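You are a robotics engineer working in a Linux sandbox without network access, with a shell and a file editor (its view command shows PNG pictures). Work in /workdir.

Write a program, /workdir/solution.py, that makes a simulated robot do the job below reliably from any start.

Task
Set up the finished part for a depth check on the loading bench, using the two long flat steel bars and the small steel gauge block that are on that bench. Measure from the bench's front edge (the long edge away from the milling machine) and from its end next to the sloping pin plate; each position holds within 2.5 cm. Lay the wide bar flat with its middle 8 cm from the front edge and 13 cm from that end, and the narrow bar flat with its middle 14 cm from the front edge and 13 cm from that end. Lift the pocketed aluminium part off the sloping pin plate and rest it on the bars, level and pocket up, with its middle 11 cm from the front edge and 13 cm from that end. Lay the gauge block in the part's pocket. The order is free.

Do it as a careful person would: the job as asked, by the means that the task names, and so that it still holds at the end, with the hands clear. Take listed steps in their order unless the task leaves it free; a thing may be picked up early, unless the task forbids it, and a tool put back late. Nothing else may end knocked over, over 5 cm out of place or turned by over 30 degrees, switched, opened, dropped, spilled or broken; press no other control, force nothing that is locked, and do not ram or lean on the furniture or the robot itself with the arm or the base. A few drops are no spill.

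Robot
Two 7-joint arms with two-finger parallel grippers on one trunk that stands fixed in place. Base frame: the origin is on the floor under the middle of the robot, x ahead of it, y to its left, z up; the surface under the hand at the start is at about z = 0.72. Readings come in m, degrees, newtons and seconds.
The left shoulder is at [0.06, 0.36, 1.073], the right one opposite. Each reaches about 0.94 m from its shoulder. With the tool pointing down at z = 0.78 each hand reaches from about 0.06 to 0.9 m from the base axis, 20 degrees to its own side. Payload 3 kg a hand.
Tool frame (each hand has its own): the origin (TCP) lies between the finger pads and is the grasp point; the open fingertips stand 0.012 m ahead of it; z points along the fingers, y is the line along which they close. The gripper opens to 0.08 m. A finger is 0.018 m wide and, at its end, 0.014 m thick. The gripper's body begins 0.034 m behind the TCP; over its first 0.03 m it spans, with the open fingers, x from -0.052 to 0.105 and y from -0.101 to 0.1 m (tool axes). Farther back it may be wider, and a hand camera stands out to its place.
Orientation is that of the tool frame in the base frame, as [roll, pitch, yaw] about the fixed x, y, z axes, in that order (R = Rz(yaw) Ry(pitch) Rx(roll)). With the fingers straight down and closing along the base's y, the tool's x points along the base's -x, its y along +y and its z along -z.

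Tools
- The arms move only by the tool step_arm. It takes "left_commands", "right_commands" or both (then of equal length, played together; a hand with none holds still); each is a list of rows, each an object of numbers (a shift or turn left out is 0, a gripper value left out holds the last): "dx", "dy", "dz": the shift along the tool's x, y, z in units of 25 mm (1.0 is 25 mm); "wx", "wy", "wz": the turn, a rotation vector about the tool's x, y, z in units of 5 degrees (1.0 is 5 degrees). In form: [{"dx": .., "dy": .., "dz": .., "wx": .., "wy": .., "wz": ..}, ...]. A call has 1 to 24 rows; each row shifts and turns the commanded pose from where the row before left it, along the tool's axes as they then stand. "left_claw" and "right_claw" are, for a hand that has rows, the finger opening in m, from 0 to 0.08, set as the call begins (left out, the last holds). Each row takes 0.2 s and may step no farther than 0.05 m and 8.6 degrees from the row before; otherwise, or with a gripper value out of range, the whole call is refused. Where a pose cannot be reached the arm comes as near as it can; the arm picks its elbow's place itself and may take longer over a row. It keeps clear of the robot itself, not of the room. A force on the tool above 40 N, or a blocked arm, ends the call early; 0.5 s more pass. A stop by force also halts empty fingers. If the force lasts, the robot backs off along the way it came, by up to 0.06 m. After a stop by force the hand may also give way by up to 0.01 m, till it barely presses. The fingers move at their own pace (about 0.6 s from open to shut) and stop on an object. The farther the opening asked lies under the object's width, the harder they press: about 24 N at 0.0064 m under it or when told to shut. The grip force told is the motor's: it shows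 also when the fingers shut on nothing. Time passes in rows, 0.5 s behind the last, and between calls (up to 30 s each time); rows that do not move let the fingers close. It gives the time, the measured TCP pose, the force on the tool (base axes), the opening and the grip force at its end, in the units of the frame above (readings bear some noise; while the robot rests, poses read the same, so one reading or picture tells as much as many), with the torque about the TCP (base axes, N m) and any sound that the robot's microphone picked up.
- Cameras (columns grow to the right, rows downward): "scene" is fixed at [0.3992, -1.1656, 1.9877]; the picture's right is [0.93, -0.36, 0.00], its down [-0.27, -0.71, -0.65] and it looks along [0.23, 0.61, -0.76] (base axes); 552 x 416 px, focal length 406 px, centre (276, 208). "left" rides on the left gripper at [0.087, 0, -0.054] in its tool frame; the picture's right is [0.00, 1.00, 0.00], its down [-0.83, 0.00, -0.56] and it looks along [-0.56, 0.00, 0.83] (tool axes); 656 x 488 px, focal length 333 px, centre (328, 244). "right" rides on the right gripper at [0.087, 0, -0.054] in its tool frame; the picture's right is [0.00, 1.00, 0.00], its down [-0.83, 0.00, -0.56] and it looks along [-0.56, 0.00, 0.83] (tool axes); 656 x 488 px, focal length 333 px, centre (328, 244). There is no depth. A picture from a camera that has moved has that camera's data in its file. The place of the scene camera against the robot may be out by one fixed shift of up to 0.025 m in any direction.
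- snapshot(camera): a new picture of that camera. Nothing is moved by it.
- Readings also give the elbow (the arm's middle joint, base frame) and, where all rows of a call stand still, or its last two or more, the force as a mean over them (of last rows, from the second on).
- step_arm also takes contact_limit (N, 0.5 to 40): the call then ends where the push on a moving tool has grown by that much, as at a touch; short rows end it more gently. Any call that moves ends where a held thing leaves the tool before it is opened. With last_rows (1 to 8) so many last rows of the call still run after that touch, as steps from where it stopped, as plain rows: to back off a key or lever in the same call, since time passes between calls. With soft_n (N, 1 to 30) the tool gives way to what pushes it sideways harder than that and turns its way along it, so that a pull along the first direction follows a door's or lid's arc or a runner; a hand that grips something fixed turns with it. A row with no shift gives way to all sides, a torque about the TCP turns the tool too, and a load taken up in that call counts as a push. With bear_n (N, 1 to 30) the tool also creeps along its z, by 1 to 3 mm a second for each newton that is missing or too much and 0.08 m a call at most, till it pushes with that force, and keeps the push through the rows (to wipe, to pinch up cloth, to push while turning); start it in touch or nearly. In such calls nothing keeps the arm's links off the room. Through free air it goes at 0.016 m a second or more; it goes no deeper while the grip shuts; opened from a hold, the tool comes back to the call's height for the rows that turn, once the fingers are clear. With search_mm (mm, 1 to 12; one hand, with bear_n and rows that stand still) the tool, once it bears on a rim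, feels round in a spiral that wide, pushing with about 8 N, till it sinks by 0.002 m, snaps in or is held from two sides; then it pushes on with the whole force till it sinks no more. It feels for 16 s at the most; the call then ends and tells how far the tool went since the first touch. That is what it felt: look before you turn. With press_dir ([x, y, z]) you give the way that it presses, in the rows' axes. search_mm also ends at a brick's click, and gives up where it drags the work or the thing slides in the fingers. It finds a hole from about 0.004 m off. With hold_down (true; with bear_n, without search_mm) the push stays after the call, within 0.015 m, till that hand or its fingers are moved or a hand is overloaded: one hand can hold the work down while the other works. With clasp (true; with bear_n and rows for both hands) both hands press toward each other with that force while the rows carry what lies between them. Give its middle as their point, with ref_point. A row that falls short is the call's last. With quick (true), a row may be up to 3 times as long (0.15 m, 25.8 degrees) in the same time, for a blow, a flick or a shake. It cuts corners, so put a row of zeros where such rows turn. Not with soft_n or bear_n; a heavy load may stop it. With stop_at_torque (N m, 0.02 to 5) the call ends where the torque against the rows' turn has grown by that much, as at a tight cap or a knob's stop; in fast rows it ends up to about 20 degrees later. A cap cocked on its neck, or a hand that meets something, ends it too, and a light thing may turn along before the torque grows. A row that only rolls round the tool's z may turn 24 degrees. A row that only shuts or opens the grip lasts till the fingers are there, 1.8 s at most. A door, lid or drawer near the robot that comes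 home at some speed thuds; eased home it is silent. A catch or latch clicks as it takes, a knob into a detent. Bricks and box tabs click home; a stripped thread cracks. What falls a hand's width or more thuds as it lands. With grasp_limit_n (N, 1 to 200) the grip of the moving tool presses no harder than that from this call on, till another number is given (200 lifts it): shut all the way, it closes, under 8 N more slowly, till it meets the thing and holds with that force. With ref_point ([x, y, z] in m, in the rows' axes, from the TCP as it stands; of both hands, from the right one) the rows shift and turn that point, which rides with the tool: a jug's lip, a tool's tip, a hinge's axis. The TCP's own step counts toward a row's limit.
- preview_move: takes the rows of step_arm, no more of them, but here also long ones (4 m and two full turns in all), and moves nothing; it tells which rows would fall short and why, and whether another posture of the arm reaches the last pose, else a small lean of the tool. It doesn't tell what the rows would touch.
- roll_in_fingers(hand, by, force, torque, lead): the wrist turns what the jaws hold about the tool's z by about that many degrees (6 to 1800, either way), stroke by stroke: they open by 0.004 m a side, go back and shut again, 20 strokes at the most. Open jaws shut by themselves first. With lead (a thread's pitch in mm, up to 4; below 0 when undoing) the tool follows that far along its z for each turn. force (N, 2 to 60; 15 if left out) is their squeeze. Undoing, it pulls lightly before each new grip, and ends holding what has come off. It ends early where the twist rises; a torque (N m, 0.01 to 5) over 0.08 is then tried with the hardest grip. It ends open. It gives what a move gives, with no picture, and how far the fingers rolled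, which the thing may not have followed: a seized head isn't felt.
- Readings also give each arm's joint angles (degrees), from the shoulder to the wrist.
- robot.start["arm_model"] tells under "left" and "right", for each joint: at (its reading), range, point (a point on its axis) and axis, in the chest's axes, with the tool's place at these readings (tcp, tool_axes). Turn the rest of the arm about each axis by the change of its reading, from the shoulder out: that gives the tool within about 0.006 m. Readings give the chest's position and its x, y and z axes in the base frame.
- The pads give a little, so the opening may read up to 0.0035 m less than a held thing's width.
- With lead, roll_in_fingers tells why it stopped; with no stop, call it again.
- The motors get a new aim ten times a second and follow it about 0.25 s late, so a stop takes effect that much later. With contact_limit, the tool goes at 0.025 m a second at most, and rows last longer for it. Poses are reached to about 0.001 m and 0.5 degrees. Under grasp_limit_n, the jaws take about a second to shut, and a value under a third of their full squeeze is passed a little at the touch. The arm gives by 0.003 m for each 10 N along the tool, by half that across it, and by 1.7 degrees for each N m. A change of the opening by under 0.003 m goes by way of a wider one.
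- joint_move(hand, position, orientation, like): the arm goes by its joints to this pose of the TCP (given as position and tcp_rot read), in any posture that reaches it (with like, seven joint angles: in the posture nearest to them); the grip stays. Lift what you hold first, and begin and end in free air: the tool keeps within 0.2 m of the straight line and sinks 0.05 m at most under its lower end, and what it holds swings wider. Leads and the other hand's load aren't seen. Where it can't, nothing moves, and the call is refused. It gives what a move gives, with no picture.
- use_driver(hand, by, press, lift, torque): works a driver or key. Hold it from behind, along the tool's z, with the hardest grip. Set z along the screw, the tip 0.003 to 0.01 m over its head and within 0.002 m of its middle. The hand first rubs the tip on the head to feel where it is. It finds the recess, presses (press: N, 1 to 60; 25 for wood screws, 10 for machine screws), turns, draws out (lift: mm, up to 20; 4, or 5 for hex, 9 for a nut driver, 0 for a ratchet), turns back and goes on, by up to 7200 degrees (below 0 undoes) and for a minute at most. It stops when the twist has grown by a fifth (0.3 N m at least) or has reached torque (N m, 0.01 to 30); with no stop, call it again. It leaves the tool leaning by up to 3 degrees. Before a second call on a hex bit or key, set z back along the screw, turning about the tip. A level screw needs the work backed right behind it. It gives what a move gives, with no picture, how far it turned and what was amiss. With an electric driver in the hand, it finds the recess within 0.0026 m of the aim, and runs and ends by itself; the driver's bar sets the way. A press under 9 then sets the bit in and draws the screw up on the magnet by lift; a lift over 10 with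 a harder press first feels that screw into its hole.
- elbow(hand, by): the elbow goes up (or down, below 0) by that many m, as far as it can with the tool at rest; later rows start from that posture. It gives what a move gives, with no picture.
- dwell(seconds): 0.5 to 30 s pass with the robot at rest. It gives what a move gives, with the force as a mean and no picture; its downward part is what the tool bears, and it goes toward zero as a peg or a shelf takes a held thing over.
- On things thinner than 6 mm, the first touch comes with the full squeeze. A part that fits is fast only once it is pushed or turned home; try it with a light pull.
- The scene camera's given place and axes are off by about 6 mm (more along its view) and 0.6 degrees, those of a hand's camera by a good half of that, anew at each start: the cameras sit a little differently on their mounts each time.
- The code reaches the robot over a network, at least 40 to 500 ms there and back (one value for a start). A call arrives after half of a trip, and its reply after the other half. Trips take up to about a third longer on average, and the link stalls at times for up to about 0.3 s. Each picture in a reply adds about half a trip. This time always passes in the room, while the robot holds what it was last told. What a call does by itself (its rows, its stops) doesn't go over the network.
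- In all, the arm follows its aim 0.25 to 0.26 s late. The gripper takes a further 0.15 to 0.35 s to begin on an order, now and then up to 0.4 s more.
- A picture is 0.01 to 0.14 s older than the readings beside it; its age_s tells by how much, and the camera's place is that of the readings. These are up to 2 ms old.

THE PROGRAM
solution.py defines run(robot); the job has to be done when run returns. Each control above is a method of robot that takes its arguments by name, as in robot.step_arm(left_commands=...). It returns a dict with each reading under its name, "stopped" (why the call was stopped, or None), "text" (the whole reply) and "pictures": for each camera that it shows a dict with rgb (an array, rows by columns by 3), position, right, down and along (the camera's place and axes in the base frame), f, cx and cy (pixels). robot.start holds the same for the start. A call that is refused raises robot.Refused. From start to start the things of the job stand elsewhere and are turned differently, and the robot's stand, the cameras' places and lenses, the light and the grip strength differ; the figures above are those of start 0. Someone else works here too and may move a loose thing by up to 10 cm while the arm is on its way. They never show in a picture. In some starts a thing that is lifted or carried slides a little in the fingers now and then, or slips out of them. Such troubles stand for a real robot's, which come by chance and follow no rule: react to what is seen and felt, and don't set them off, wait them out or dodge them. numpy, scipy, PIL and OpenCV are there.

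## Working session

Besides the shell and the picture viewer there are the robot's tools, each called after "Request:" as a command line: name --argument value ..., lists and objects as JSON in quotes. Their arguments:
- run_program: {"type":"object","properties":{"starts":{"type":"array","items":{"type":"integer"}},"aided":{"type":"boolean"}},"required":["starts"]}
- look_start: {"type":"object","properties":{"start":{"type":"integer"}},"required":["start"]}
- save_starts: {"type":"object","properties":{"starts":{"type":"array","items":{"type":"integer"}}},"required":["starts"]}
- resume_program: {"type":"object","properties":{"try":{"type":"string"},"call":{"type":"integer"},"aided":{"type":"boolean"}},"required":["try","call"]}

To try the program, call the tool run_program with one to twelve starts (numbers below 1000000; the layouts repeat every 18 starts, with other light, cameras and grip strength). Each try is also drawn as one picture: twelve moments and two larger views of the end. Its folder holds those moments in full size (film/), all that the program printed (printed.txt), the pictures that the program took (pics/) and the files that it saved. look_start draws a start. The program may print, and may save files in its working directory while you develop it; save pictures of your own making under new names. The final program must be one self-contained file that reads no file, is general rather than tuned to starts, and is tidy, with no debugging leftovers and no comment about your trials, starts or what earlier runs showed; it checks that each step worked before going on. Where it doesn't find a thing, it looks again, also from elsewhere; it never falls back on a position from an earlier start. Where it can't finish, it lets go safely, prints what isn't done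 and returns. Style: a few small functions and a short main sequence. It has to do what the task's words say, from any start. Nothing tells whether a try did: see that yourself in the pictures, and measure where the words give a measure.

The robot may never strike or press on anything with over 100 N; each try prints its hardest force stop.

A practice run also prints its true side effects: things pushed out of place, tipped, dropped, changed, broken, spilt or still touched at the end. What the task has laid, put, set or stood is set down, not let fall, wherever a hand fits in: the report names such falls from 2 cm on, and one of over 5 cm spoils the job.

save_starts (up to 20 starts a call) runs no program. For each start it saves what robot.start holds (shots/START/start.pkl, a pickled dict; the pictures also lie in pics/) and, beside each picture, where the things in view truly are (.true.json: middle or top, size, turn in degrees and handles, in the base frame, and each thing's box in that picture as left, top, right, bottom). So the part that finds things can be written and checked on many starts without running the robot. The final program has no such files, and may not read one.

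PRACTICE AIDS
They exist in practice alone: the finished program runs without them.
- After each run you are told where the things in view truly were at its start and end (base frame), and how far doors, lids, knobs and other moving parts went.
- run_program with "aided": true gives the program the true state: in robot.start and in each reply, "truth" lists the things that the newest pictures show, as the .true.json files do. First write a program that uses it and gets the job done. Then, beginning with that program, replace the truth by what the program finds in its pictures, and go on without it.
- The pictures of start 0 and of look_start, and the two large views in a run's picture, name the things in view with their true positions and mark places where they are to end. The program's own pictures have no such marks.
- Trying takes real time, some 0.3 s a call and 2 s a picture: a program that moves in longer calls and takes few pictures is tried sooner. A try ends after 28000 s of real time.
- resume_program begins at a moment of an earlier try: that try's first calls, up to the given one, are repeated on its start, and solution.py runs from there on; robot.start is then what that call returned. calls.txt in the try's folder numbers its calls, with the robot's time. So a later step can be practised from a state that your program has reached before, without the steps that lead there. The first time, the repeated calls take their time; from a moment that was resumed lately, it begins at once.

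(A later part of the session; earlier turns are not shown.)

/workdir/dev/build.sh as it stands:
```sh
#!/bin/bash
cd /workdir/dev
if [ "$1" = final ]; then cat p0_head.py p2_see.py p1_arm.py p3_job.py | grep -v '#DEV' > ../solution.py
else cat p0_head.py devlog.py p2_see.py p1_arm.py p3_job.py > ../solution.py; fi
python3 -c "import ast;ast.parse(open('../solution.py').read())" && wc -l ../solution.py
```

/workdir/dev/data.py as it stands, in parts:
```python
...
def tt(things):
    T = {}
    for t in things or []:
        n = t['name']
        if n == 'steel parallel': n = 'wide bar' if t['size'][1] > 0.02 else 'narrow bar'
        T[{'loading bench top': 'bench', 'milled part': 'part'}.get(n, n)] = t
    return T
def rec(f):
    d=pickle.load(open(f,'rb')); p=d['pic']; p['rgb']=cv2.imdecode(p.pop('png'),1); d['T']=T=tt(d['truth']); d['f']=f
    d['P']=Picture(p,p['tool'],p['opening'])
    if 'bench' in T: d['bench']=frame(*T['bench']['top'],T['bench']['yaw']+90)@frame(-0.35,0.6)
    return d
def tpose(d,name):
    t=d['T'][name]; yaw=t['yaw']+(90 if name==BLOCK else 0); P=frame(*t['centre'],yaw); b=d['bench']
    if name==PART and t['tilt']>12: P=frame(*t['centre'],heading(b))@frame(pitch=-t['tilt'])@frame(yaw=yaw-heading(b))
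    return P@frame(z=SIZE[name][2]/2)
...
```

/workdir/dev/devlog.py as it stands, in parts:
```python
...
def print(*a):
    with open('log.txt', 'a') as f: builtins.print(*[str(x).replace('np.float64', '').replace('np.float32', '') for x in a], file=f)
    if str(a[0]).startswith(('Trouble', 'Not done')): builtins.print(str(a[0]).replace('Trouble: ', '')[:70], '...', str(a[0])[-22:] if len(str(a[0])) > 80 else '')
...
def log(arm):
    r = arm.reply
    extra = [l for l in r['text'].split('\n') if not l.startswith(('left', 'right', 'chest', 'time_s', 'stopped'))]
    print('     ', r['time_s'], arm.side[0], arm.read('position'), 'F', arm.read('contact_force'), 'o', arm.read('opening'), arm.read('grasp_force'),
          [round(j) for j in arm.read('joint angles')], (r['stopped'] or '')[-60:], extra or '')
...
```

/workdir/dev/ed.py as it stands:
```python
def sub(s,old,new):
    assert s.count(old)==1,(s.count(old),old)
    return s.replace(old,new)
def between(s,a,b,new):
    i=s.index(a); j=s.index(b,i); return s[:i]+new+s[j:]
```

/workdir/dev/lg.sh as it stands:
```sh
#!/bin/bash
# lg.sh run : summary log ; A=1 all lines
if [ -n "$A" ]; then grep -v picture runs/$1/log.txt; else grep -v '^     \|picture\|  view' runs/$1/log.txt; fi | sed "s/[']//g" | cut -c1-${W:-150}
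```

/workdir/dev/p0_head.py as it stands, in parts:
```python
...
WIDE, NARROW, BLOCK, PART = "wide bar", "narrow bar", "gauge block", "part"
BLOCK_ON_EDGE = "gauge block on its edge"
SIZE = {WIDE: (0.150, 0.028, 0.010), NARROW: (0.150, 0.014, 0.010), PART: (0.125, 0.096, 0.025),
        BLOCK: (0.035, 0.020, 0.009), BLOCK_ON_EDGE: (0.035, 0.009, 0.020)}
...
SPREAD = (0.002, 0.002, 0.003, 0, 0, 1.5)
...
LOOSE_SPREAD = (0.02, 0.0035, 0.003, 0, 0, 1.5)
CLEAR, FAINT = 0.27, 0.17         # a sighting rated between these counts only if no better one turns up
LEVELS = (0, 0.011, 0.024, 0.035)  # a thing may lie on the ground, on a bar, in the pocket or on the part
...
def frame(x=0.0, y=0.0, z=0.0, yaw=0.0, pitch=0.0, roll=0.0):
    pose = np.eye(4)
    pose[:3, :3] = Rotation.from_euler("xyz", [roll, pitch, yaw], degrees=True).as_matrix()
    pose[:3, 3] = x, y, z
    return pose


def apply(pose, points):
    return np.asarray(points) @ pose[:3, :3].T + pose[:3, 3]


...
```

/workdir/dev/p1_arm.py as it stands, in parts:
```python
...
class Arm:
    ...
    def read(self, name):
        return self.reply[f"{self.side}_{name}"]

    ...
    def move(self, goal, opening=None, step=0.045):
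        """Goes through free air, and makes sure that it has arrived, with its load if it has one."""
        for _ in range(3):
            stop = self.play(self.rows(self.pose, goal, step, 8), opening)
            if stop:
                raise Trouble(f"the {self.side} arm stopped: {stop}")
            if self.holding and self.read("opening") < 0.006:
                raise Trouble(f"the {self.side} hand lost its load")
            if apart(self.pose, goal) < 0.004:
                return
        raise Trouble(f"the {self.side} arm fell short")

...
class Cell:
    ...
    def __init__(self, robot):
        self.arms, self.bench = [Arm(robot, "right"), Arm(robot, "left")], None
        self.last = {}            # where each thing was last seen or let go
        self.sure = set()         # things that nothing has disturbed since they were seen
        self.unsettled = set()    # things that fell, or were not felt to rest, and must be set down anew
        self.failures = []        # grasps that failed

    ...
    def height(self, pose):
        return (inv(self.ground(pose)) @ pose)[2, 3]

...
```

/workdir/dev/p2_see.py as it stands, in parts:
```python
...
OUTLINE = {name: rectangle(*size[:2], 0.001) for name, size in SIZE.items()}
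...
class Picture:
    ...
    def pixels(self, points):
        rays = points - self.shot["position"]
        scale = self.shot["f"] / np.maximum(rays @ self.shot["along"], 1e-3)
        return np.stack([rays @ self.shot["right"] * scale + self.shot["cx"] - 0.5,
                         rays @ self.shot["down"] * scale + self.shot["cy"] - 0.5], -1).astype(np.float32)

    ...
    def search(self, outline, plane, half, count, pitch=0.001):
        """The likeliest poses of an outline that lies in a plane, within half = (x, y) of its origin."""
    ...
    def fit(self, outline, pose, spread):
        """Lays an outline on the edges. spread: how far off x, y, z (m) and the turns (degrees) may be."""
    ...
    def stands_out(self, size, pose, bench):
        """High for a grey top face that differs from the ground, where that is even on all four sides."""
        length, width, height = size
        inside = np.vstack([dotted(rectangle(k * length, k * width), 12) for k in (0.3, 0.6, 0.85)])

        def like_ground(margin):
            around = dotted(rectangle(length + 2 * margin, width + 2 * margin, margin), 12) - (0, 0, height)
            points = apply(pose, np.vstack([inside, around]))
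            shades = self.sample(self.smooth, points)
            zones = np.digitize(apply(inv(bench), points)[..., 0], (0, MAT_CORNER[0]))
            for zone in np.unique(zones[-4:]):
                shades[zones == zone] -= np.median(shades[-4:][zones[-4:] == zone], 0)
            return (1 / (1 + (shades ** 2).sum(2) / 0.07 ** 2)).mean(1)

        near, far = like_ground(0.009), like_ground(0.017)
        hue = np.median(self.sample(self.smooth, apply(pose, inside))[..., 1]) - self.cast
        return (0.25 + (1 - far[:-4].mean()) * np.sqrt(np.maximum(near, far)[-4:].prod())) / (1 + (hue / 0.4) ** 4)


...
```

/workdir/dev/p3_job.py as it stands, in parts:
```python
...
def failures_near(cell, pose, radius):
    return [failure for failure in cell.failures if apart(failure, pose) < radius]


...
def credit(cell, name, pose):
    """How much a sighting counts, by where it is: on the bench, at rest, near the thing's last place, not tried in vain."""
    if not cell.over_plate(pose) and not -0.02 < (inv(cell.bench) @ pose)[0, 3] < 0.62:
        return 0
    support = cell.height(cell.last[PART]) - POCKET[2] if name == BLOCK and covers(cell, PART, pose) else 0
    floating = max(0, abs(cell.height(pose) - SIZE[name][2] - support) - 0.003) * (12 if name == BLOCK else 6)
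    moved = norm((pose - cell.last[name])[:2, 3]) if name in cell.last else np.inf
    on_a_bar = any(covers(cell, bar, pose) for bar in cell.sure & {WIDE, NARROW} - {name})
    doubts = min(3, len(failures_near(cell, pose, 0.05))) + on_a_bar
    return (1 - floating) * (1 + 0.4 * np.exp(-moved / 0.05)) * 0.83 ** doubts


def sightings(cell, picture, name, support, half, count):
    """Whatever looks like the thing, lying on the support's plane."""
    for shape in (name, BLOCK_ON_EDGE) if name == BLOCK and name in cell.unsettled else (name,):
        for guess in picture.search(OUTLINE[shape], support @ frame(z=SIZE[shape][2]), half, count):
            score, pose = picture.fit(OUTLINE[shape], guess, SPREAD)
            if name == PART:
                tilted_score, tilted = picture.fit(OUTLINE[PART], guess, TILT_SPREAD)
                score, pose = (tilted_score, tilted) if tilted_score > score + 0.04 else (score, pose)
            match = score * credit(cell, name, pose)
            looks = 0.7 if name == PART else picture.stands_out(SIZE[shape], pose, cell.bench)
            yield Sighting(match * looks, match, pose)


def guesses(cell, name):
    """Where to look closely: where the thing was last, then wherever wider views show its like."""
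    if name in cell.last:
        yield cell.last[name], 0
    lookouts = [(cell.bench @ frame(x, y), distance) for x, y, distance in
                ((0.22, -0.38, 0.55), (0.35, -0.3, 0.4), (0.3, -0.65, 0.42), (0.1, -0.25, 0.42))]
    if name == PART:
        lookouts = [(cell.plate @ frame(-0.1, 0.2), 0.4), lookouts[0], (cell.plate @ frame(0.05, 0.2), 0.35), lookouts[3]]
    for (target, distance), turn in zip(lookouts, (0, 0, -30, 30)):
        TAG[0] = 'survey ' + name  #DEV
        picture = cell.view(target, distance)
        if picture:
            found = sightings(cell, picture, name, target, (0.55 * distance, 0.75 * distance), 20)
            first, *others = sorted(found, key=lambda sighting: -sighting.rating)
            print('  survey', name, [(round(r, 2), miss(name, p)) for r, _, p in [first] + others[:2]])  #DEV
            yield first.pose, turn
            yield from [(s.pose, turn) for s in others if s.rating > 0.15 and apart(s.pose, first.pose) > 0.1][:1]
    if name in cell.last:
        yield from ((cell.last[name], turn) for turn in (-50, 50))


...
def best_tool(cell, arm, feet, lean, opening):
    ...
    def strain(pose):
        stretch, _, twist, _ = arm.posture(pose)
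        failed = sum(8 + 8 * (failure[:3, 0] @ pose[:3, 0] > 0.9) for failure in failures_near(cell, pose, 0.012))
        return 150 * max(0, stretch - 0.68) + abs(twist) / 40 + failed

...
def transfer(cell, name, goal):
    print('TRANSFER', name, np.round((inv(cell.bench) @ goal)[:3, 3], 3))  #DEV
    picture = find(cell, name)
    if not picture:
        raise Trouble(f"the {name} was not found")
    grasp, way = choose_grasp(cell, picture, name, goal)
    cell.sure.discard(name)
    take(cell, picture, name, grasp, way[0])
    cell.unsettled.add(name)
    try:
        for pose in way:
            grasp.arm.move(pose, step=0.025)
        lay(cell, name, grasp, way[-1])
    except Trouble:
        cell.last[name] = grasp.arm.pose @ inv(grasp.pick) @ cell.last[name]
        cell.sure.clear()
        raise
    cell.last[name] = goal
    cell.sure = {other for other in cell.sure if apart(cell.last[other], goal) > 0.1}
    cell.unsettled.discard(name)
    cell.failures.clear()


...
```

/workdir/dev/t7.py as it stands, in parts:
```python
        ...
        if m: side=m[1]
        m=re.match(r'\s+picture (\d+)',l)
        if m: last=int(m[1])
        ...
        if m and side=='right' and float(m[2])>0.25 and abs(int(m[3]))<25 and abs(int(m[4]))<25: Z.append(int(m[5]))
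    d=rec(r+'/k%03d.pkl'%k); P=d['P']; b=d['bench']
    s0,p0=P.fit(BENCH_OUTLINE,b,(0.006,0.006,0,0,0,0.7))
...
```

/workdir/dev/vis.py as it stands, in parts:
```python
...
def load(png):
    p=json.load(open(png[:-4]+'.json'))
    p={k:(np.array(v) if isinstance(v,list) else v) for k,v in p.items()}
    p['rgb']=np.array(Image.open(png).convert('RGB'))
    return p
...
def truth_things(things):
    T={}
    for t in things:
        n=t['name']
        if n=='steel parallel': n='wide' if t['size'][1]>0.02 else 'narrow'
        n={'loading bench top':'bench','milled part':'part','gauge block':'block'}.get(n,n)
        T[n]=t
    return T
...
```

View /workdir/v/a.png

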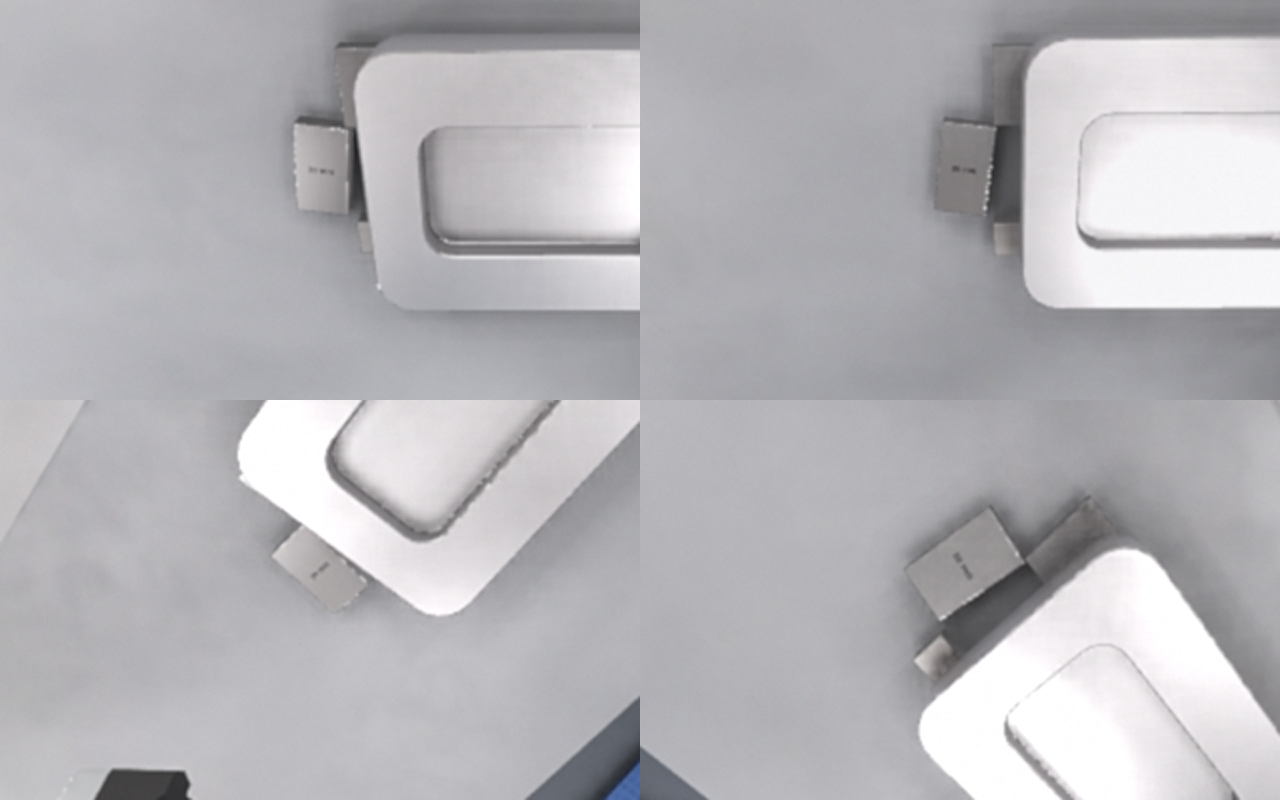

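```bash
cd /workdir/dev; cat > t13.py <<'E'
exec(open('/workdir/dev/data.py').read())
exec(open('/workdir/dev/p3_job.py').read())
import re
class C(Cell):
    def __init__(s,b): s.bench=b; s.last={}; s.sure=set(); s.unsettled=set(); s.failures=[]
out=[]; last={}
files=[f for f in sorted(glob.glob('/workdir/runs/018_start*/k*.pkl')+glob.glob('/workdir/runs/01[45]_start*/k*.pkl')) if pickle.load(open(f,'rb'))['tag'] in ('inspect gauge block','inspect narrow bar','inspect wide bar')]
print(len(files))
for f in files[int(sys.argv[1])::2]:
    d=rec(f); name=d['tag'].split(' ',1)[1]
    if 'bench' not in d: continue
    if '018' not in f and name!=BLOCK and name in d['T'] and norm(d['P'].pixels(np.array(d['T'][name]['centre']))-(328,244))<150: continue
    P=d['P']; bench=d['bench']; c=C(bench)
    if PART in d['T']: c.last[PART]=tpose(d,PART)
    pos,al=np.array(P.shot['position']),np.array(P.shot['along'])
    x,y,_=apply(inv(bench),pos+al*(0.73-pos[2])/al[2]); x+=0.035; S=[]
    for shape in (name,BLOCK_ON_EDGE) if name==BLOCK else (name,):
      for level in LEVELS:
        for guess in P.search(OUTLINE[shape],bench@frame(x,y,level+SIZE[shape][2]),(0.12,0.12),3):
            score,pose=P.fit(OUTLINE[shape],guess,SPREAD)
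            e=norm(pose[:2,3]-d['T'][name]['centre'][:2]) if name in d['T'] else 9
            S.append((score,P.stands_out(SIZE[shape],pose,bench),credit(c,name,pose),e,shape==BLOCK_ON_EDGE,c.height(pose)))
    out.append((f[14:],name,d['T'].get(name,{}).get('tilt'),S))
pickle.dump(out,open(f'/tmp/s13_{sys.argv[1]}.pkl','wb'))
E
(OMP_NUM_THREADS=1 python3 t13.py 0 & OMP_NUM_THREADS=1 python3 t13.py 1; wait); cat > t14.py <<'E'
import pickle,numpy as np
import matplotlib; matplotlib.use('Agg'); import matplotlib.pyplot as plt
D=pickle.load(open('/tmp/s13_0.pkl','rb'))+pickle.load(open('/tmp/s13_1.pkl','rb'))
fig,ax=plt.subplots(1,3,figsize=(15,5))
for a,n in zip(ax,('gauge block','narrow bar','wide bar')):
    for f,name,tilt,S in D:
        if name!=n: continue
        T=[s for s in S if s[3]<0.012]; F=[s for s in S if s[3]>0.035]
        if T: t=max(T,key=lambda s:s[0]*s[1]*s[2]); a.plot(t[0]*t[2],t[1],'g.' if not t[4] else 'gx')
        for s in F: a.plot(s[0]*s[2],s[1],'r.' if not s[4] else 'mx',ms=3)
    x=np.linspace(0.1,0.7); a.plot(x,0.27/x,'k',x,0.17/x,'k:'); a.set_ylim(0,1.3); a.set_title(n)
plt.tight_layout(); plt.savefig('/workdir/v/a.png',dpi=90)
E
python3 t14.py
```

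```text
984
984Traceback (most recent call last):
  File "/workdir/dev/t14.py", line 2, in <module>
    import matplotlib; matplotlib.use('Agg'); import matplotlib.pyplot as plt
    ^^^^^^^^^^^^^^^^^
ModuleNotFoundError: No module named 'matplotlib'
```

```bash
cd /workdir/dev; cat > t14.py <<'E'
import pickle,numpy as np,cv2
D=pickle.load(open('/tmp/s13_0.pkl','rb'))+pickle.load(open('/tmp/s13_1.pkl','rb'))
ims=[]
for n in ('gauge block','narrow bar','wide bar'):
    im=np.full((520,490,3),255,np.uint8); P=lambda x,y:(int(x*700),int(520-y*400))
    for x in np.arange(0.1,0.7,0.1): cv2.line(im,P(x,0),P(x,1.3),(220,220,220)); cv2.putText(im,'%.1f'%x,P(x,0.01),0,0.4,0)
    for y in np.arange(0.2,1.3,0.2): cv2.line(im,P(0,y),P(0.7,y),(220,220,220)); cv2.putText(im,'%.1f'%y,P(0,y),0,0.4,0)
    for f,name,tilt,S in D:
        if name!=n: continue
        T=[s for s in S if s[3]<0.012]; F=[s for s in S if s[3]>0.035]
        for s in F: cv2.circle(im,P(s[0]*s[2],s[1]),1,(0,0,255) if not s[4] else (255,0,255),-1)
        if T: t=max(T,key=lambda s:s[0]*s[1]*s[2]); cv2.circle(im,P(t[0]*t[2],t[1]),2,(0,160,0) if not t[4] else (255,100,0),-1)
    for k in (0.27,0.17):
        cv2.polylines(im,[np.array([P(x,k/x) for x in np.linspace(0.1,0.7)])],False,0)
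    ims.append(im)
cv2.imwrite('/workdir/v/a.png',np.hstack(ims))
E
python3 t14.py
```

```text
(no output)
```

View /workdir/v/a.png

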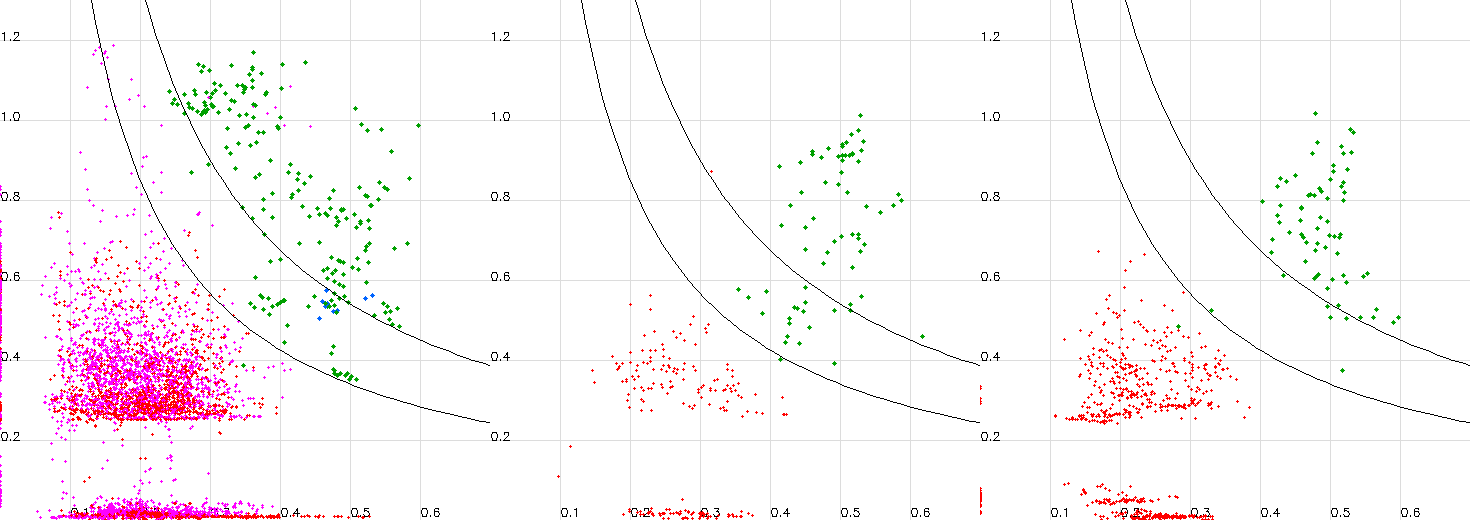

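```bash
cd /workdir/dev; cat > t15.py <<'E'
exec(open('/workdir/dev/data.py').read())
exec(open('/workdir/dev/p3_job.py').read())
class C(Cell):
    def __init__(s,b): s.bench=b; s.last={}; s.sure=set(); s.unsettled=set(); s.failures=[]
out=[]
files=[f for f in sorted(glob.glob('/workdir/runs/018_start*/k*.pkl')+glob.glob('/workdir/runs/01[45]_start*/k*.pkl')) if pickle.load(open(f,'rb'))['tag'] in ('survey gauge block','survey narrow bar','survey wide bar') and int(f[-7:-4])<14]
for f in files[int(sys.argv[1])::2]:
    d=rec(f); name=d['tag'].split(' ',1)[1]
    if 'bench' not in d or name not in d['T']: continue
    P=d['P']; bench=d['bench']; c=C(bench)
    if P.shot['position'][2]<1.18: continue
    S=[]
    for guess in P.search(OUTLINE[name],bench@frame(0.22,-0.38,SIZE[name][2]),(0.3,0.41),20):
        score,pose=P.fit(OUTLINE[name],guess,SPREAD)
        S.append((score,P.stands_out(SIZE[name],pose,bench),credit(c,name,pose),norm(pose[:2,3]-d['T'][name]['centre'][:2])))
    out.append((f[14:],name,S))
pickle.dump(out,open(f'/tmp/s15_{sys.argv[1]}.pkl','wb'))
E
(OMP_NUM_THREADS=1 python3 t15.py 0 & OMP_NUM_THREADS=1 python3 t15.py 1; wait); python3 - <<'E'
import pickle,numpy as np
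D=pickle.load(open('/tmp/s15_0.pkl','rb'))+pickle.load(open('/tmp/s15_1.pkl','rb'))
for p in (1,0.7,0.5):
  for n in ('gauge block','narrow bar','wide bar'):
    R=np.array([[max([s[0]*s[1]**p*s[2] for s in S if s[3]<0.03]+[0]),max([s[0]*s[1]**p*s[2] for s in S if s[3]>0.08]+[0])] for f,name,S in D if name==n])
    print(p,n,len(R),'wins',(R[:,0]>R[:,1]).sum(),'true',np.percentile(R[:,0],(0,10,50)).round(2),'false',np.percentile(R[:,1],(50,90,100)).round(2),'ratio p10 %.2f'%np.percentile(R[:,0]/R[:,1],10))
E
cat > t16.py <<'E'
exec(open('/workdir/dev/data.py').read())
import re
for r in sorted(glob.glob('/workdir/runs/01[458]_start*')):
    L=open(r+'/log.txt').read().split('\n'); o=[]
    for i,l in enumerate(L):
        if l.startswith('TRANSFER'): name=l[9:l.index('[')].strip()
        m=re.match(r'\s+[\d.]+ [rl] \[(.*?)\]',l)
        if m: pos=np.array(eval(m[1]))
        m=re.match(r'\s+picture (\d+)',l)
        if m: k=int(m[1])
        if l.startswith('Trouble') and ('left the tool' in l or 'lost its' in l or 'slipped' in l):
            for kk in range(k+1,k+12):
                try: T=tt(pickle.load(open(r+'/k%03d.pkl'%kk,'rb'))['truth'])
                except: break
                if name in T: o.append('%s %s %.0f'%(name[:4],'T' if 'left the tool' in l else 'L',norm(T[name]['centre'][:2]-pos[:2])*1000)); break
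    if o: print(r[-11:],o)
E
python3 t16.py
```

```text
1 gauge block 30 wins 30 true [0.24 0.27 0.32] false [0.19 0.22 0.24] ratio p10 1.25
1 narrow bar 32 wins 31 true [0.   0.24 0.35] false [0.14 0.16 0.18] ratio p10 1.60
1 wide bar 36 wins 33 true [0.21 0.23 0.37] false [0.17 0.23 0.29] ratio p10 1.34
0.7 gauge block 30 wins 30 true [0.24 0.28 0.34] false [0.22 0.24 0.25] ratio p10 1.24
0.7 narrow bar 32 wins 31 true [0.   0.27 0.36] false [0.18 0.2  0.23] ratio p10 1.42
0.7 wide bar 36 wins 36 true [0.26 0.28 0.39] false [0.21 0.28 0.33] ratio p10 1.25
0.5 gauge block 30 wins 29 true [0.24 0.28 0.37] false [0.24 0.26 0.27] ratio p10 1.19
0.5 narrow bar 32 wins 31 true [0.   0.28 0.38] false [0.22 0.25 0.27] ratio p10 1.28
0.5 wide bar 36 wins 36 true [0.27 0.32 0.39] false [0.25 0.33 0.36] ratio p10 1.15
014_start17 ['wide L 10', 'gaug T 24']
014_start21 ['wide L 5']
014_start25 ['narr T 20']
014_start33 ['narr T 104', 'narr L 5']
014_start49 ['narr L 4']
014_start53 ['part T 179']
015_start48 ['wide T 37', 'wide T 2', 'part T 9']
015_start54 ['part T 12', 'part T 84']
015_start55 ['wide T 95', 'wide T 103', 'part T 88', 'gaug T 3']
015_start56 ['part T 44']
015_start57 ['gaug T 110']
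015_start60 ['part L 42', 'gaug T 91']
015_start61 ['wide T 1', 'narr T 4', 'narr T 74']
015_start63 ['narr T 105', 'narr L 8', 'gaug L 13']
018_start66 ['wide T 111', 'part L 18', 'part T 115', 'gaug T 67']
018_start68 ['wide L 39', 'narr L 20', 'narr L 11', 'gaug T 71']
018_start69 ['wide T 105', 'narr T 76', 'narr T 103', 'gaug T 106']
018_start71 ['gaug L 6']
018_start74 ['part L 25']
018_start75 ['wide T 98', 'narr T 78']
```

```bash
cd /workdir/dev; python3 - <<'E'
from ed import *
s=open('p0_head.py').read()
s=sub(s,"CLEAR, FAINT = 0.27, 0.17         #","CLEAR, FAINT = 0.30, 0.21         #")
open('p0_head.py','w').write(s)
s=open('p2_see.py').read()
s=sub(s,"""        return (0.25 + (1 - far[:-4].mean()) * np.sqrt(np.maximum(near, far)[-4:].prod())) / (1 + (hue / 0.4) ** 4)
""","""        contrast = (1 - far[:-4].mean()) * np.sqrt(np.maximum(near, far)[-4:].prod())
        return (0.25 + contrast) ** 0.6 / (1 + (hue / 0.4) ** 4)
""")
open('p2_see.py','w').write(s)
s=open('p1_arm.py').read()
s=sub(s,"        self.unsettled = set()    # things that fell, or were not felt to rest, and must be set down anew\n",
        "        self.lost = {}            # where things left the hand without being felt to rest; they must be set down anew\n")
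open('p1_arm.py','w').write(s)
s=open('p3_job.py').read()
s=sub(s,"    doubts = min(3, len(failures_near(cell, pose, 0.05))) + on_a_bar\n",
"""    strayed = name in cell.lost and norm((pose - cell.lost[name])[:2, 3]) > 0.25
    doubts = min(3, len(failures_near(cell, pose, 0.05))) + on_a_bar + 2 * strayed
""")
s=sub(s,"looks = 0.7 if","looks = 0.8 if")
s=sub(s,"s.rating > 0.15 and","s.rating > FAINT and")
s=sub(s,"    cell.unsettled.add(name)\n","")
s=sub(s,"        cell.last[name] = grasp.arm.pose @ inv(grasp.pick) @ cell.last[name]\n","        cell.last[name] = cell.lost[name] = grasp.arm.pose @ inv(grasp.pick) @ cell.last[name]\n")
s=sub(s,"    cell.unsettled.discard(name)\n","    cell.lost.pop(name, None)\n")
s=s.replace("cell.unsettled","cell.lost")
open('p3_job.py','w').write(s)
E
grep -n "unsettled" p*.py; ./build.sh; cd ..; W=150 dev/lg.sh 018_start66 | sed -n 28,62p; W=150 dev/lg.sh 018_start67 | sed -n 1,40p
```

```text
p3_old.py:234:    cell.unsettled.add(name)
p3_old.py:245:    cell.unsettled.discard(name)
p3_old.py:276:    return (name not in cell.unsettled and abs(error[:3, 3]).max() < 0.011
875 ../solution.py
  inspect wide bar 0.49 e0 5 0 y-1 t0/0 [((0.25), e-7 15 34 y-0 t0/0)]
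TRANSFER narrow bar [ 0.14 -0.13  0.01]
  inspect narrow bar 0.71 e1 5 -0 y-0 t0/0 [((0.37), e-10 15 33 y-0 t0/0)]
  grasp 2.8 right 0.014 [0.    0.    0.002] [ 0. -0.  0.] [0.428, 40.456, 0.649, 9.643]
  near 0.48 0.007 e0 5 0 y-0 t0/0
  short 0.0004
  short 0.0037
  inspect wide bar 0.56 e1 5 -0 y-0 t0/0 [((0.19), e-9 -4 31 y-1 t0/0)]
  inspect narrow bar 0.58 e1 5 -0 y-0 t0/0 [((0.33), e-10 16 36 y-0 t0/0)]
TRANSFER part [ 0.11  -0.13   0.035]
  inspect part 0.48 e-2 -2 -1 y0 t14/14 [((0.2), e-16 8 28 y0 t6/14)]
  grasp 33.6 left 0.0235 [0.    0.036 0.004] [ -0. -10.   0.] [0.229, -47.074, 0.593, -18.268]
  near 0.45 0.004 e-2 -2 -0 y0 t14/14
  short -0.0034
Trouble: the left hand lost its load
  inspect part 0.38 e-1 -2 -2 y0 t14/14 [((0.19), e-24 17 -6 y-1 t11/14)]
  inspect wide bar 0.53 e0 5 0 y-0 t0/0 [((0.24), e-8 -4 31 y0 t0/0)]
  inspect narrow bar 0.49 e1 5 0 y-0 t0/0 [((0.34), e-8 10 29 y-1 t0/0)]
  inspect gauge block 0.45 e-2 5 8 y-1 t0/0 [((0.12), e97 -88 35 y-73 t0/0)]
TRANSFER part [ 0.11  -0.13   0.035]
  inspect part 0.39 e-1 -2 -1 y0 t14/14 [((0.15), e-15 5 27 y1 t8/14)]
  grasp 39.9 right 0.0235 [0.015 0.036 0.002] [ -0. -14.   0.] [0.69, -23.187, 0.641, 10.906]
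  near 0.44 0.004 e-2 -2 -0 y0 t14/14
  short 0.0
Trouble: the right arm stopped: stopped in row 14 (right hand): the held thing left the tool; the commanded pose is now the measured one
  inspect part 0.44 e-2 -3 -0 y-0 t14/14 [((0.22), e-3 -16 37 y0 t14/14)]
  inspect wide bar 0.49 e1 5 -0 y-1 t0/0 [((0.25), e-7 15 32 y-2 t0/0)]
  inspect narrow bar 0.58 e1 5 -0 y-1 t0/0 [((0.34), e-10 16 36 y-0 t0/0)]
  inspect gauge block 0.45 e-1 3 3 y-0 t0/0 [((0.12), e96 -88 37 y-73 t0/0)]
TRANSFER part [ 0.11  -0.13   0.035]
  inspect part 0.46 e-2 -2 -1 y-0 t14/14 [((0.14), e-18 6 35 y2 t7/14)]
  grasp 26.9 left 0.0235 [-0.     0.036  0.002] [ -0. -14.   0.] [0.266, -47.584, 0.53, -15.189]
  near 0.44 0.004 e-2 -2 -0 y-0 t14/14
  short 0.0072
Trouble: something is in the fingers way at the part
   bench 0.93
  bench right 0.52 -0.0017 e-0 -1 y0.2
  bench left 0.51 0.0073 e6 0 y-0.1
  survey part [((0.32), e5 3 -2 y0 t17/14), ((0.32), e5 4 -4 y-0 t14/14), ((0.31), e5 3 -3 y-0 t14/14)]
  inspect part 0.36 e5 3 -2 y0 t14/14 [((0.12), e-8 -76 23 y-0 t14/14)]
  survey wide bar [((0.41), e-1 1 -1 y0 t0/0), ((0.4), e-0 -2 -5 y0 t0/0), ((0.33), e1 -7 -12 y0 t0/0)]
  inspect wide bar 0.27 e-1 -0 -2 y1 t0/0 [((0.12), e-9 -10 29 y0 t0/0)]
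  survey wide bar [((0.15), e351 448 1 y-0 t0/0), ((0.13), e352 461 -0 y-0 t0/0), ((0.13), e350 468 1 y-2 t0/0)]
  inspect wide bar 0.08 e376 349 35 y-89 t0/0 [((0.08), e433 332 8 y-90 t0/0)]
  survey wide bar [((0.39), e1 3 10 y0 t0/0), ((0.34), e-2 -1 -1 y0 t0/0), ((0.17), e-1 -9 3 y1 t0/0)]
  inspect wide bar 0.17 e-2 3 2 y0 t0/0 [((0.09), e-8 19 37 y0 t0/0)]
  survey wide bar [((0.12), e114 357 0 y1 t0/0), ((0.11), e113 430 0 y1 t0/0), ((0.11), e114 371 -1 y0 t0/0)]
  inspect wide bar 0.08 e117 377 9 y0 t0/0 [((0.07), e118 332 5 y0 t0/0)]
  survey narrow bar [((0.34), e-2 -1 1 y1 t0/0), ((0.31), e-2 1 -1 y1 t0/0), ((0.21), e-2 -18 0 y0 t0/0)]
  inspect narrow bar 0.43 e-1 0 -2 y0 t0/0 [((0.27), e-11 -10 32 y0 t0/0)]
TRANSFER narrow bar [ 0.125 -0.36   0.01 ]
  inspect narrow bar 0.63 e-1 0 -2 y-0 t0/0 [((0.38), e-10 9 27 y0 t0/0)]
  grasp 1.5 right 0.014 [0.    0.    0.002] [ 0. -0.  0.] [0.469, 18.439, 0.486, 26.319]
  near 0.05 0.005 e51 12 0 y-4 t0/0
Trouble: the narrow bar has moved
  inspect narrow bar 0.41 e-1 -0 -2 y0 t0/0 [((0.21), e-3 -9 34 y-1 t0/0)]
  survey gauge block [((0.26), e-1 1 1 y-1 t0/0), ((0.15), e66 13 1 y-55 t0/0), ((0.13), e-390 234 2 y-46 t0/0)]
  inspect gauge block 0.26 e-1 0 -1 y0 t0/0 [((0.09), e53 -20 10 y39 t0/0)]
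  survey gauge block [((0.33), e-1 0 0 y-0 t0/0), ((0.33), e-3 2 3 y-0 t0/0), ((0.11), e66 -16 2 y-55 t0/0)]
  inspect gauge block 0.25 e-1 -0 -1 y-0 t0/0 [((0.1), e59 -12 12 y-55 t0/0)]
  survey gauge block [((0.39), e-2 1 -0 y-1 t0/0), ((0.17), e5 -4 0 y1 t0/0), ((0.09), e-271 -284 -1 y37 t0/0)]
  inspect gauge block 0.4 e-1 1 -2 y-0 t0/0 [((0.23), e-15 11 24 y-0 t0/0)]
TRANSFER wide bar [ 0.08 -0.13  0.01]
  inspect wide bar 0.35 e-1 0 -2 y0 t0/0 [((0.15), e-9 -10 33 y-0 t0/0)]
  grasp 4.6 right 0.028 [0.    0.    0.002] [0. 0. 0.] [0.497, 62.342, 0.559, 4.701]
  near 0.47 0.004 e-2 0 0 y0 t0/0
  short 0.0002
  short 0.0016
  inspect wide bar 0.46 e-3 1 3 y1 t0/0 [((0.25), e-9 10 34 y1 t0/0)]
TRANSFER narrow bar [ 0.14 -0.13  0.01]
  inspect narrow bar 0.55 e-1 0 -2 y0 t0/0 [((0.33), e-12 10 31 y0 t0/0)]
  grasp 11.3 right 0.014 [0.    0.004 0.002] [0. 0. 0.] [0.422, 21.54, 0.604, 7.985]
  near 0.45 0.005 e-2 0 0 y0 t0/0
  short 0.0005
  short 0.0015
```

```bash
cd /workdir/dev; rm p3_old.py; python3 - <<'E'
from ed import *
s=open('p3_job.py').read()
s=sub(s,"150 * max(0, stretch - 0.68)","150 * max(0, stretch - 0.68, 0.27 - stretch)")
open('p3_job.py','w').write(s)
E
./build.sh
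```

```text
875 ../solution.py
```

Request:
run_program --starts '[77,78,79,80,81,82,83,84,85,86,87,88]' --aided true

```text
start 77: the program ran to its end; ended at 299 s after 159 calls; force stops 0; side effects: none; picture: runs/019_start77/film.png
truly, at the start (base frame, m): steel parallel middle [0.609, -0.389, 0.725], turned -90.0 degrees; loading bench top top [0.81, -0.42, 0.72], turned -90.0 degrees; steel parallel middle [0.51, -0.253, 0.725], turned -90.0 degrees; milled part middle [0.316, 0.373, 0.946], turned -90.0 degrees; gauge block middle [0.808, -0.212, 0.724], turned -113.0 degrees
truly, at the end (base frame, m): steel parallel middle [0.544, 0.047, 0.725], turned -90.0 degrees; loading bench top top [0.81, -0.42, 0.72], turned -90.0 degrees; steel parallel middle [0.604, 0.046, 0.725], turned -90.0 degrees; milled part middle [0.574, 0.047, 0.742], turned -90.0 degrees; gauge block middle [0.573, 0.048, 0.749], turned -89.0 degrees
truly, parts that move: digital scale tare button slides from 0 (shut) to 2 (open) mm: -0 at the start, -0 to -0 on the way, -0 at the end; gauge slider slides from 0 (shut) to 90 (open) mm: 1.5 at the start, 1.5 to 1.5 on the way, 1.5 at the end
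the wide bar has moved ...

start 78: the program ran to its end; ended at 464 s after 246 calls; force stops 0; side effects: none; picture: runs/019_start78/film.png
truly, at the start (base frame, m): steel parallel middle [0.685, -0.46, 0.725], turned -90.0 degrees; loading bench top top [0.81, -0.47, 0.72], turned -90.0 degrees; steel parallel middle [0.564, -0.206, 0.725], turned -90.0 degrees; milled part middle [0.316, 0.323, 0.946], turned -90.0 degrees; gauge block middle [0.596, -0.36, 0.724], turned -139.0 degrees
truly, at the end (base frame, m): steel parallel middle [0.542, -0.002, 0.725], turned -90.0 degrees; loading bench top top [0.81, -0.47, 0.72], turned -90.0 degrees; steel parallel middle [0.601, -0.003, 0.725], turned -90.0 degrees; milled part middle [0.571, -0.006, 0.742], turned -90.0 degrees; gauge block middle [0.571, -0.01, 0.749], turned -90.0 degrees
truly, parts that move: digital scale tare button slides from 0 (shut) to 2 (open) mm: -0 at the start, -0 to -0 on the way, -0 at the end; first stand drawer slides from 0 (shut) to 340 (open) mm: 0 at the start, 0 to 0 on the way, 0 at the end; second stand drawer slides from 0 (shut) to 340 (open) mm: 0 at the start, 0 to 0 on the way, 0 at the end
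the right hand lost its load ... 
the right arm stopped: stopped in row 3 (right hand): the held thing l ... s now the measured one
the right arm stopped: stopped in row 17 (right hand): the held thing  ... s now the measured one

start 79: the program ran to its end; ended at 2449 s after 1526 calls; force stops 0; side effects: none; picture: runs/019_start79/film.png
truly, at the start (base frame, m): steel parallel middle [0.475, -0.179, 0.725], turned -90.0 degrees; loading bench top top [0.81, -0.47, 0.72], turned -90.0 degrees; steel parallel middle [0.671, -0.415, 0.725], turned -90.0 degrees; milled part middle [0.316, 0.323, 0.946], turned -90.0 degrees; gauge block middle [0.724, -0.381, 0.724], turned -90.0 degrees
truly, at the end (base frame, m): steel parallel middle [0.538, -0.001, 0.725], turned -90.0 degrees; loading bench top top [0.81, -0.47, 0.72], turned -90.0 degrees; steel parallel middle [0.598, -0.003, 0.725], turned -90.0 degrees; milled part middle [0.567, -0.009, 0.742], turned -90.0 degrees; gauge block middle [0.568, -0.01, 0.749], turned -90.0 degrees
truly, parts that move: digital scale tare button slides from 0 (shut) to 2 (open) mm: -0 at the start, -0 to -0 on the way, -0 at the end; gauge slider slides from 0 (shut) to 90 (open) mm: 1.5 at the start, 1.5 to 1.5 on the way, 1.5 at the end
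the wide bar has moved ... 
the right hand lost its load ... 
the right hand lost its load ... 
the right hand lost its load ... 
the right arm stopped: stopped in row 4 (right hand): the held thing l ... s now the measured one
the right arm stopped: stopped in row 3 (right hand): the held thing l ... s now the measured one
something is in the fingers' way at the part ... 
the right arm stopped: stopped in row 2 (right hand): the held thing l ... s now the measured one
the right arm fell short ... 
the right arm fell short ... 
the right hand lost its load ... 
the right arm fell short ... 
the right arm stopped: stopped in row 3 (right hand): the held thing l ... s now the measured one
the right arm stopped: stopped in row 3 (right hand): the held thing l ... s now the measured one
something is in the fingers' way at the part ... 
something is in the fingers' way at the part ... 
the right arm stopped: stopped in row 3 (right hand): the held thing l ... s now the measured one
the right hand lost its load ... 
the right arm fell short ... 
the right arm fell short ...

start 80: the program ran to its end; ended at 318 s after 182 calls; force stops 0; side effects: none; picture: runs/019_start80/film.png
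truly, at the start (base frame, m): steel parallel middle [0.591, -0.064, 0.725], turned -90.0 degrees; loading bench top top [0.81, -0.47, 0.72], turned -90.0 degrees; steel parallel middle [0.516, -0.329, 0.725], turned -90.0 degrees; milled part middle [0.316, 0.323, 0.946], turned -90.0 degrees; gauge block middle [0.64, -0.107, 0.724], turned -53.0 degrees
truly, at the end (base frame, m): steel parallel middle [0.544, -0.001, 0.725], turned -90.0 degrees; loading bench top top [0.81, -0.47, 0.72], turned -90.0 degrees; steel parallel middle [0.604, -0.001, 0.725], turned -90.0 degrees; milled part middle [0.574, -0.001, 0.742], turned -90.0 degrees; gauge block middle [0.575, -0.002, 0.749], turned 90.0 degrees
truly, parts that move: digital scale tare button slides from 0 (shut) to 2 (open) mm: -0 at the start, -0 to -0 on the way, -0 at the end
the gauge block has moved ...

start 81: the program ran to its end; ended at 676 s after 335 calls; force stops 1, the hardest at 40 N; side effects: none; picture: runs/019_start81/film.png
truly, at the start (base frame, m): steel parallel middle [0.5, -0.158, 0.725], turned -90.0 degrees; loading bench top top [0.81, -0.47, 0.72], turned -90.0 degrees; steel parallel middle [0.642, -0.181, 0.725], turned -90.0 degrees; milled part middle [0.316, 0.323, 0.946], turned -90.0 degrees; gauge block middle [0.593, -0.437, 0.724], turned 19.0 degrees
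truly, at the end (base frame, m): steel parallel middle [0.541, -0.002, 0.725], turned -90.0 degrees; loading bench top top [0.81, -0.47, 0.72], turned -90.0 degrees; steel parallel middle [0.599, -0.002, 0.725], turned -90.0 degrees; milled part middle [0.57, -0.004, 0.742], turned 90.0 degrees; gauge block middle [0.573, -0.001, 0.749], turned 90.0 degrees
truly, parts that move: digital scale tare button slides from 0 (shut) to 2 (open) mm: -0 at the start, -0 to -0 on the way, -0 at the end; gauge slider slides from 0 (shut) to 90 (open) mm: 1.5 at the start, 1.5 to 1.5 on the way, 1.5 at the end; first stand drawer slides from 0 (shut) to 340 (open) mm: 0 at the start, 0 to 0 on the way, 0 at the end; second stand drawer slides from 0 (shut) to 340 (open) mm: 0 at the start, 0 to 0 on the way, 0 at the end
the right arm stopped: stopped in row 11 (right hand): the held thing  ... s now the measured one
the right arm stopped: stopped in row 6 (right hand): the held thing l ... s now the measured one
the right hand lost its load ... 
the right arm stopped: stopped in row 3 (right hand): the held thing l ... s now the measured one
the right arm stopped: stopped in row 16 (right hand): the held thing  ... s now the measured one

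start 82: the program ran to its end; ended at 249 s after 145 calls; force stops 0; side effects: none; picture: runs/019_start82/film.png
truly, at the start (base frame, m): steel parallel middle [0.473, -0.293, 0.725], turned -90.0 degrees; loading bench top top [0.81, -0.47, 0.72], turned -90.0 degrees; steel parallel middle [0.658, 0.01, 0.725], turned -90.0 degrees; milled part middle [0.316, 0.323, 0.946], turned -90.0 degrees; gauge block middle [0.828, -0.234, 0.724], turned -77.0 degrees
truly, at the end (base frame, m): steel parallel middle [0.54, -0.001, 0.725], turned -90.0 degrees; loading bench top top [0.81, -0.47, 0.72], turned -90.0 degrees; steel parallel middle [0.601, 0.002, 0.725], turned -90.0 degrees; milled part middle [0.571, 0.003, 0.742], turned -90.0 degrees; gauge block middle [0.571, 0.008, 0.749], turned -89.0 degrees
truly, parts that move: digital scale tare button slides from 0 (shut) to 2 (open) mm: -0 at the start, -0 to -0 on the way, -0 at the end; gauge slider slides from 0 (shut) to 90 (open) mm: 1.5 at the start, 1.5 to 1.5 on the way, 1.5 at the end; first stand drawer slides from 0 (shut) to 340 (open) mm: 0 at the start, 0 to 0 on the way, 0 at the end; second stand drawer slides from 0 (shut) to 340 (open) mm: 0 at the start, 0 to 0 on the way, 0 at the end

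start 83: the program ran to its end; ended at 532 s after 306 calls; force stops 0; side effects: none; picture: runs/019_start83/film.png
truly, at the start (base frame, m): steel parallel middle [0.645, -0.212, 0.725], turned -90.0 degrees; loading bench top top [0.86, -0.47, 0.72], turned -90.0 degrees; steel parallel middle [0.691, -0.29, 0.725], turned -90.0 degrees; milled part middle [0.366, 0.323, 0.946], turned -90.0 degrees; gauge block middle [0.912, -0.291, 0.724], turned -151.0 degrees
truly, at the end (base frame, m): steel parallel middle [0.594, -0.002, 0.725], turned -90.0 degrees; loading bench top top [0.86, -0.47, 0.72], turned -90.0 degrees; milled part middle [0.623, -0.002, 0.742], turned -90.0 degrees; gauge block middle [0.624, -0.001, 0.749], turned -90.0 degrees
truly, parts that move: digital scale tare button slides from 0 (shut) to 2 (open) mm: -0 at the start, -0 to -0 on the way, -0 at the end; gauge slider slides from 0 (shut) to 90 (open) mm: 1.5 at the start, 1.5 to 1.5 on the way, 1.5 at the end
the right arm stopped: stopped in row 13 (right hand): the held thing  ... s now the measured one
the right hand lost its load ... 
the right hand lost its load ... 
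the right hand lost its load ... 
no hand reaches the gauge block and its goal ...

start 84: the program ran to its end; ended at 448 s after 253 calls; force stops 0; side effects: none; picture: runs/019_start84/film.png
truly, at the start (base frame, m): steel parallel middle [0.641, -0.252, 0.725], turned -90.0 degrees; loading bench top top [0.86, -0.42, 0.72], turned -90.0 degrees; steel parallel middle [0.553, -0.328, 0.725], turned -90.0 degrees; milled part middle [0.366, 0.373, 0.946], turned -90.0 degrees; gauge block middle [0.71, -0.23, 0.724], turned -20.0 degrees
truly, at the end (base frame, m): steel parallel middle [0.586, 0.046, 0.725], turned -90.0 degrees; loading bench top top [0.86, -0.42, 0.72], turned -90.0 degrees; steel parallel middle [0.647, 0.048, 0.725], turned -90.0 degrees; milled part middle [0.617, 0.051, 0.742], turned -90.0 degrees; gauge block middle [0.615, 0.051, 0.749], turned -90.0 degrees
truly, parts that move: digital scale tare button slides from 0 (shut) to 2 (open) mm: -0 at the start, -0 to -0 on the way, -0 at the end; gauge slider slides from 0 (shut) to 90 (open) mm: 1.5 at the start, 1.5 to 1.5 on the way, 1.5 at the end
the wide bar has moved ... 
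the right arm stopped: stopped in row 8 (right hand): the held thing l ... s now the measured one
the right hand lost its load ... 
the right hand lost its load ... 
the right arm stopped: stopped in row 1 (right hand): the held thing l ... s now the measured one

start 85: the program ran to its end; ended at 394 s after 183 calls; force stops 0; side effects: none; picture: runs/019_start85/film.png
truly, at the start (base frame, m): steel parallel middle [0.603, -0.528, 0.725], turned -90.0 degrees; loading bench top top [0.81, -0.42, 0.72], turned -90.0 degrees; steel parallel middle [0.543, -0.121, 0.725], turned -90.0 degrees; milled part middle [0.316, 0.373, 0.946], turned -90.0 degrees; gauge block middle [0.873, -0.31, 0.724], turned 55.0 degrees
truly, at the end (base frame, m): steel parallel middle [0.537, 0.048, 0.725], turned -91.0 degrees; loading bench top top [0.81, -0.42, 0.72], turned -90.0 degrees; steel parallel middle [0.598, 0.049, 0.725], turned -90.0 degrees; milled part middle [0.568, 0.049, 0.742], turned -90.0 degrees; gauge block middle [0.57, 0.051, 0.749], turned 90.0 degrees
truly, parts that move: digital scale tare button slides from 0 (shut) to 2 (open) mm: -0 at the start, -0 to -0 on the way, -0 at the end; gauge slider slides from 0 (shut) to 90 (open) mm: 1.5 at the start, 1.5 to 1.5 on the way, 1.5 at the end; first stand drawer slides from 0 (shut) to 340 (open) mm: 0 at the start, 0 to 0 on the way, 0 at the end
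the narrow bar slipped out ...

start 86: the program ran to its end; ended at 323 s after 158 calls; force stops 0; side effects: none; picture: runs/019_start86/film.png
truly, at the start (base frame, m): steel parallel middle [0.858, -0.285, 0.725], turned -90.0 degrees; loading bench top top [0.96, -0.42, 0.72], turned -90.0 degrees; steel parallel middle [0.726, -0.247, 0.725], turned -90.0 degrees; milled part middle [0.466, 0.373, 0.946], turned -90.0 degrees; gauge block middle [0.726, -0.097, 0.724], turned 164.0 degrees
truly, at the end (base frame, m): loading bench top top [0.96, -0.42, 0.72], turned -90.0 degrees; milled part middle [0.718, 0.046, 0.742], turned -90.0 degrees; gauge block middle [0.721, 0.045, 0.749], turned 91.0 degrees
truly, parts that move: digital scale tare button slides from 0 (shut) to 2 (open) mm: -0 at the start, -0 to -0 on the way, -0 at the end

start 87: the program ran to its end; ended at 537 s after 287 calls; force stops 0; side effects: none; picture: runs/019_start87/film.png
truly, at the start (base frame, m): steel parallel middle [0.576, -0.412, 0.725], turned -90.0 degrees; loading bench top top [0.86, -0.32, 0.72], turned -90.0 degrees; steel parallel middle [0.688, -0.368, 0.725], turned -90.0 degrees; milled part middle [0.366, 0.473, 0.946], turned -90.0 degrees; gauge block middle [0.858, -0.267, 0.724], turned 30.0 degrees
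truly, at the end (base frame, m): loading bench top top [0.86, -0.32, 0.72], turned -90.0 degrees; milled part middle [0.623, 0.149, 0.742], turned -90.0 degrees
truly, parts that move: digital scale tare button slides from 0 (shut) to 2 (open) mm: -0 at the start, -0 to -0 on the way, -0 at the end; gauge slider slides from 0 (shut) to 90 (open) mm: 1.5 at the start, 1.5 to 1.5 on the way, 1.5 at the end
the right hand lost its load ... 
the right arm stopped: stopped in row 19 (right hand): the held thing  ... s now the measured one
the narrow bar slipped out ... 
the right hand lost its load ...

start 88: the program ran to its end; ended at 361 s after 186 calls; force stops 0; side effects: none; picture: runs/019_start88/film.png
truly, at the start (base frame, m): steel parallel middle [0.703, -0.18, 0.725], turned -90.0 degrees; loading bench top top [0.91, -0.37, 0.72], turned -90.0 degrees; steel parallel middle [0.653, -0.255, 0.725], turned -90.0 degrees; milled part middle [0.416, 0.423, 0.946], turned -90.0 degrees; gauge block middle [0.752, -0.402, 0.724], turned 90.0 degrees
truly, at the end (base frame, m): steel parallel middle [0.638, 0.098, 0.725], turned -90.0 degrees; loading bench top top [0.91, -0.37, 0.72], turned -90.0 degrees; steel parallel middle [0.699, 0.098, 0.725], turned -91.0 degrees; milled part middle [0.668, 0.101, 0.742], turned -90.0 degrees; gauge block middle [0.67, 0.104, 0.749], turned 89.0 degrees
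truly, parts that move: digital scale tare button slides from 0 (shut) to 2 (open) mm: -0 at the start, -0 to -0 on the way, -0 at the end; first stand drawer slides from 0 (shut) to 340 (open) mm: 0 at the start, 0 to 0 on the way, 0 at the end
the left arm stopped: stopped in row 6 (left hand): the held thing lef ... s now the measured one
```

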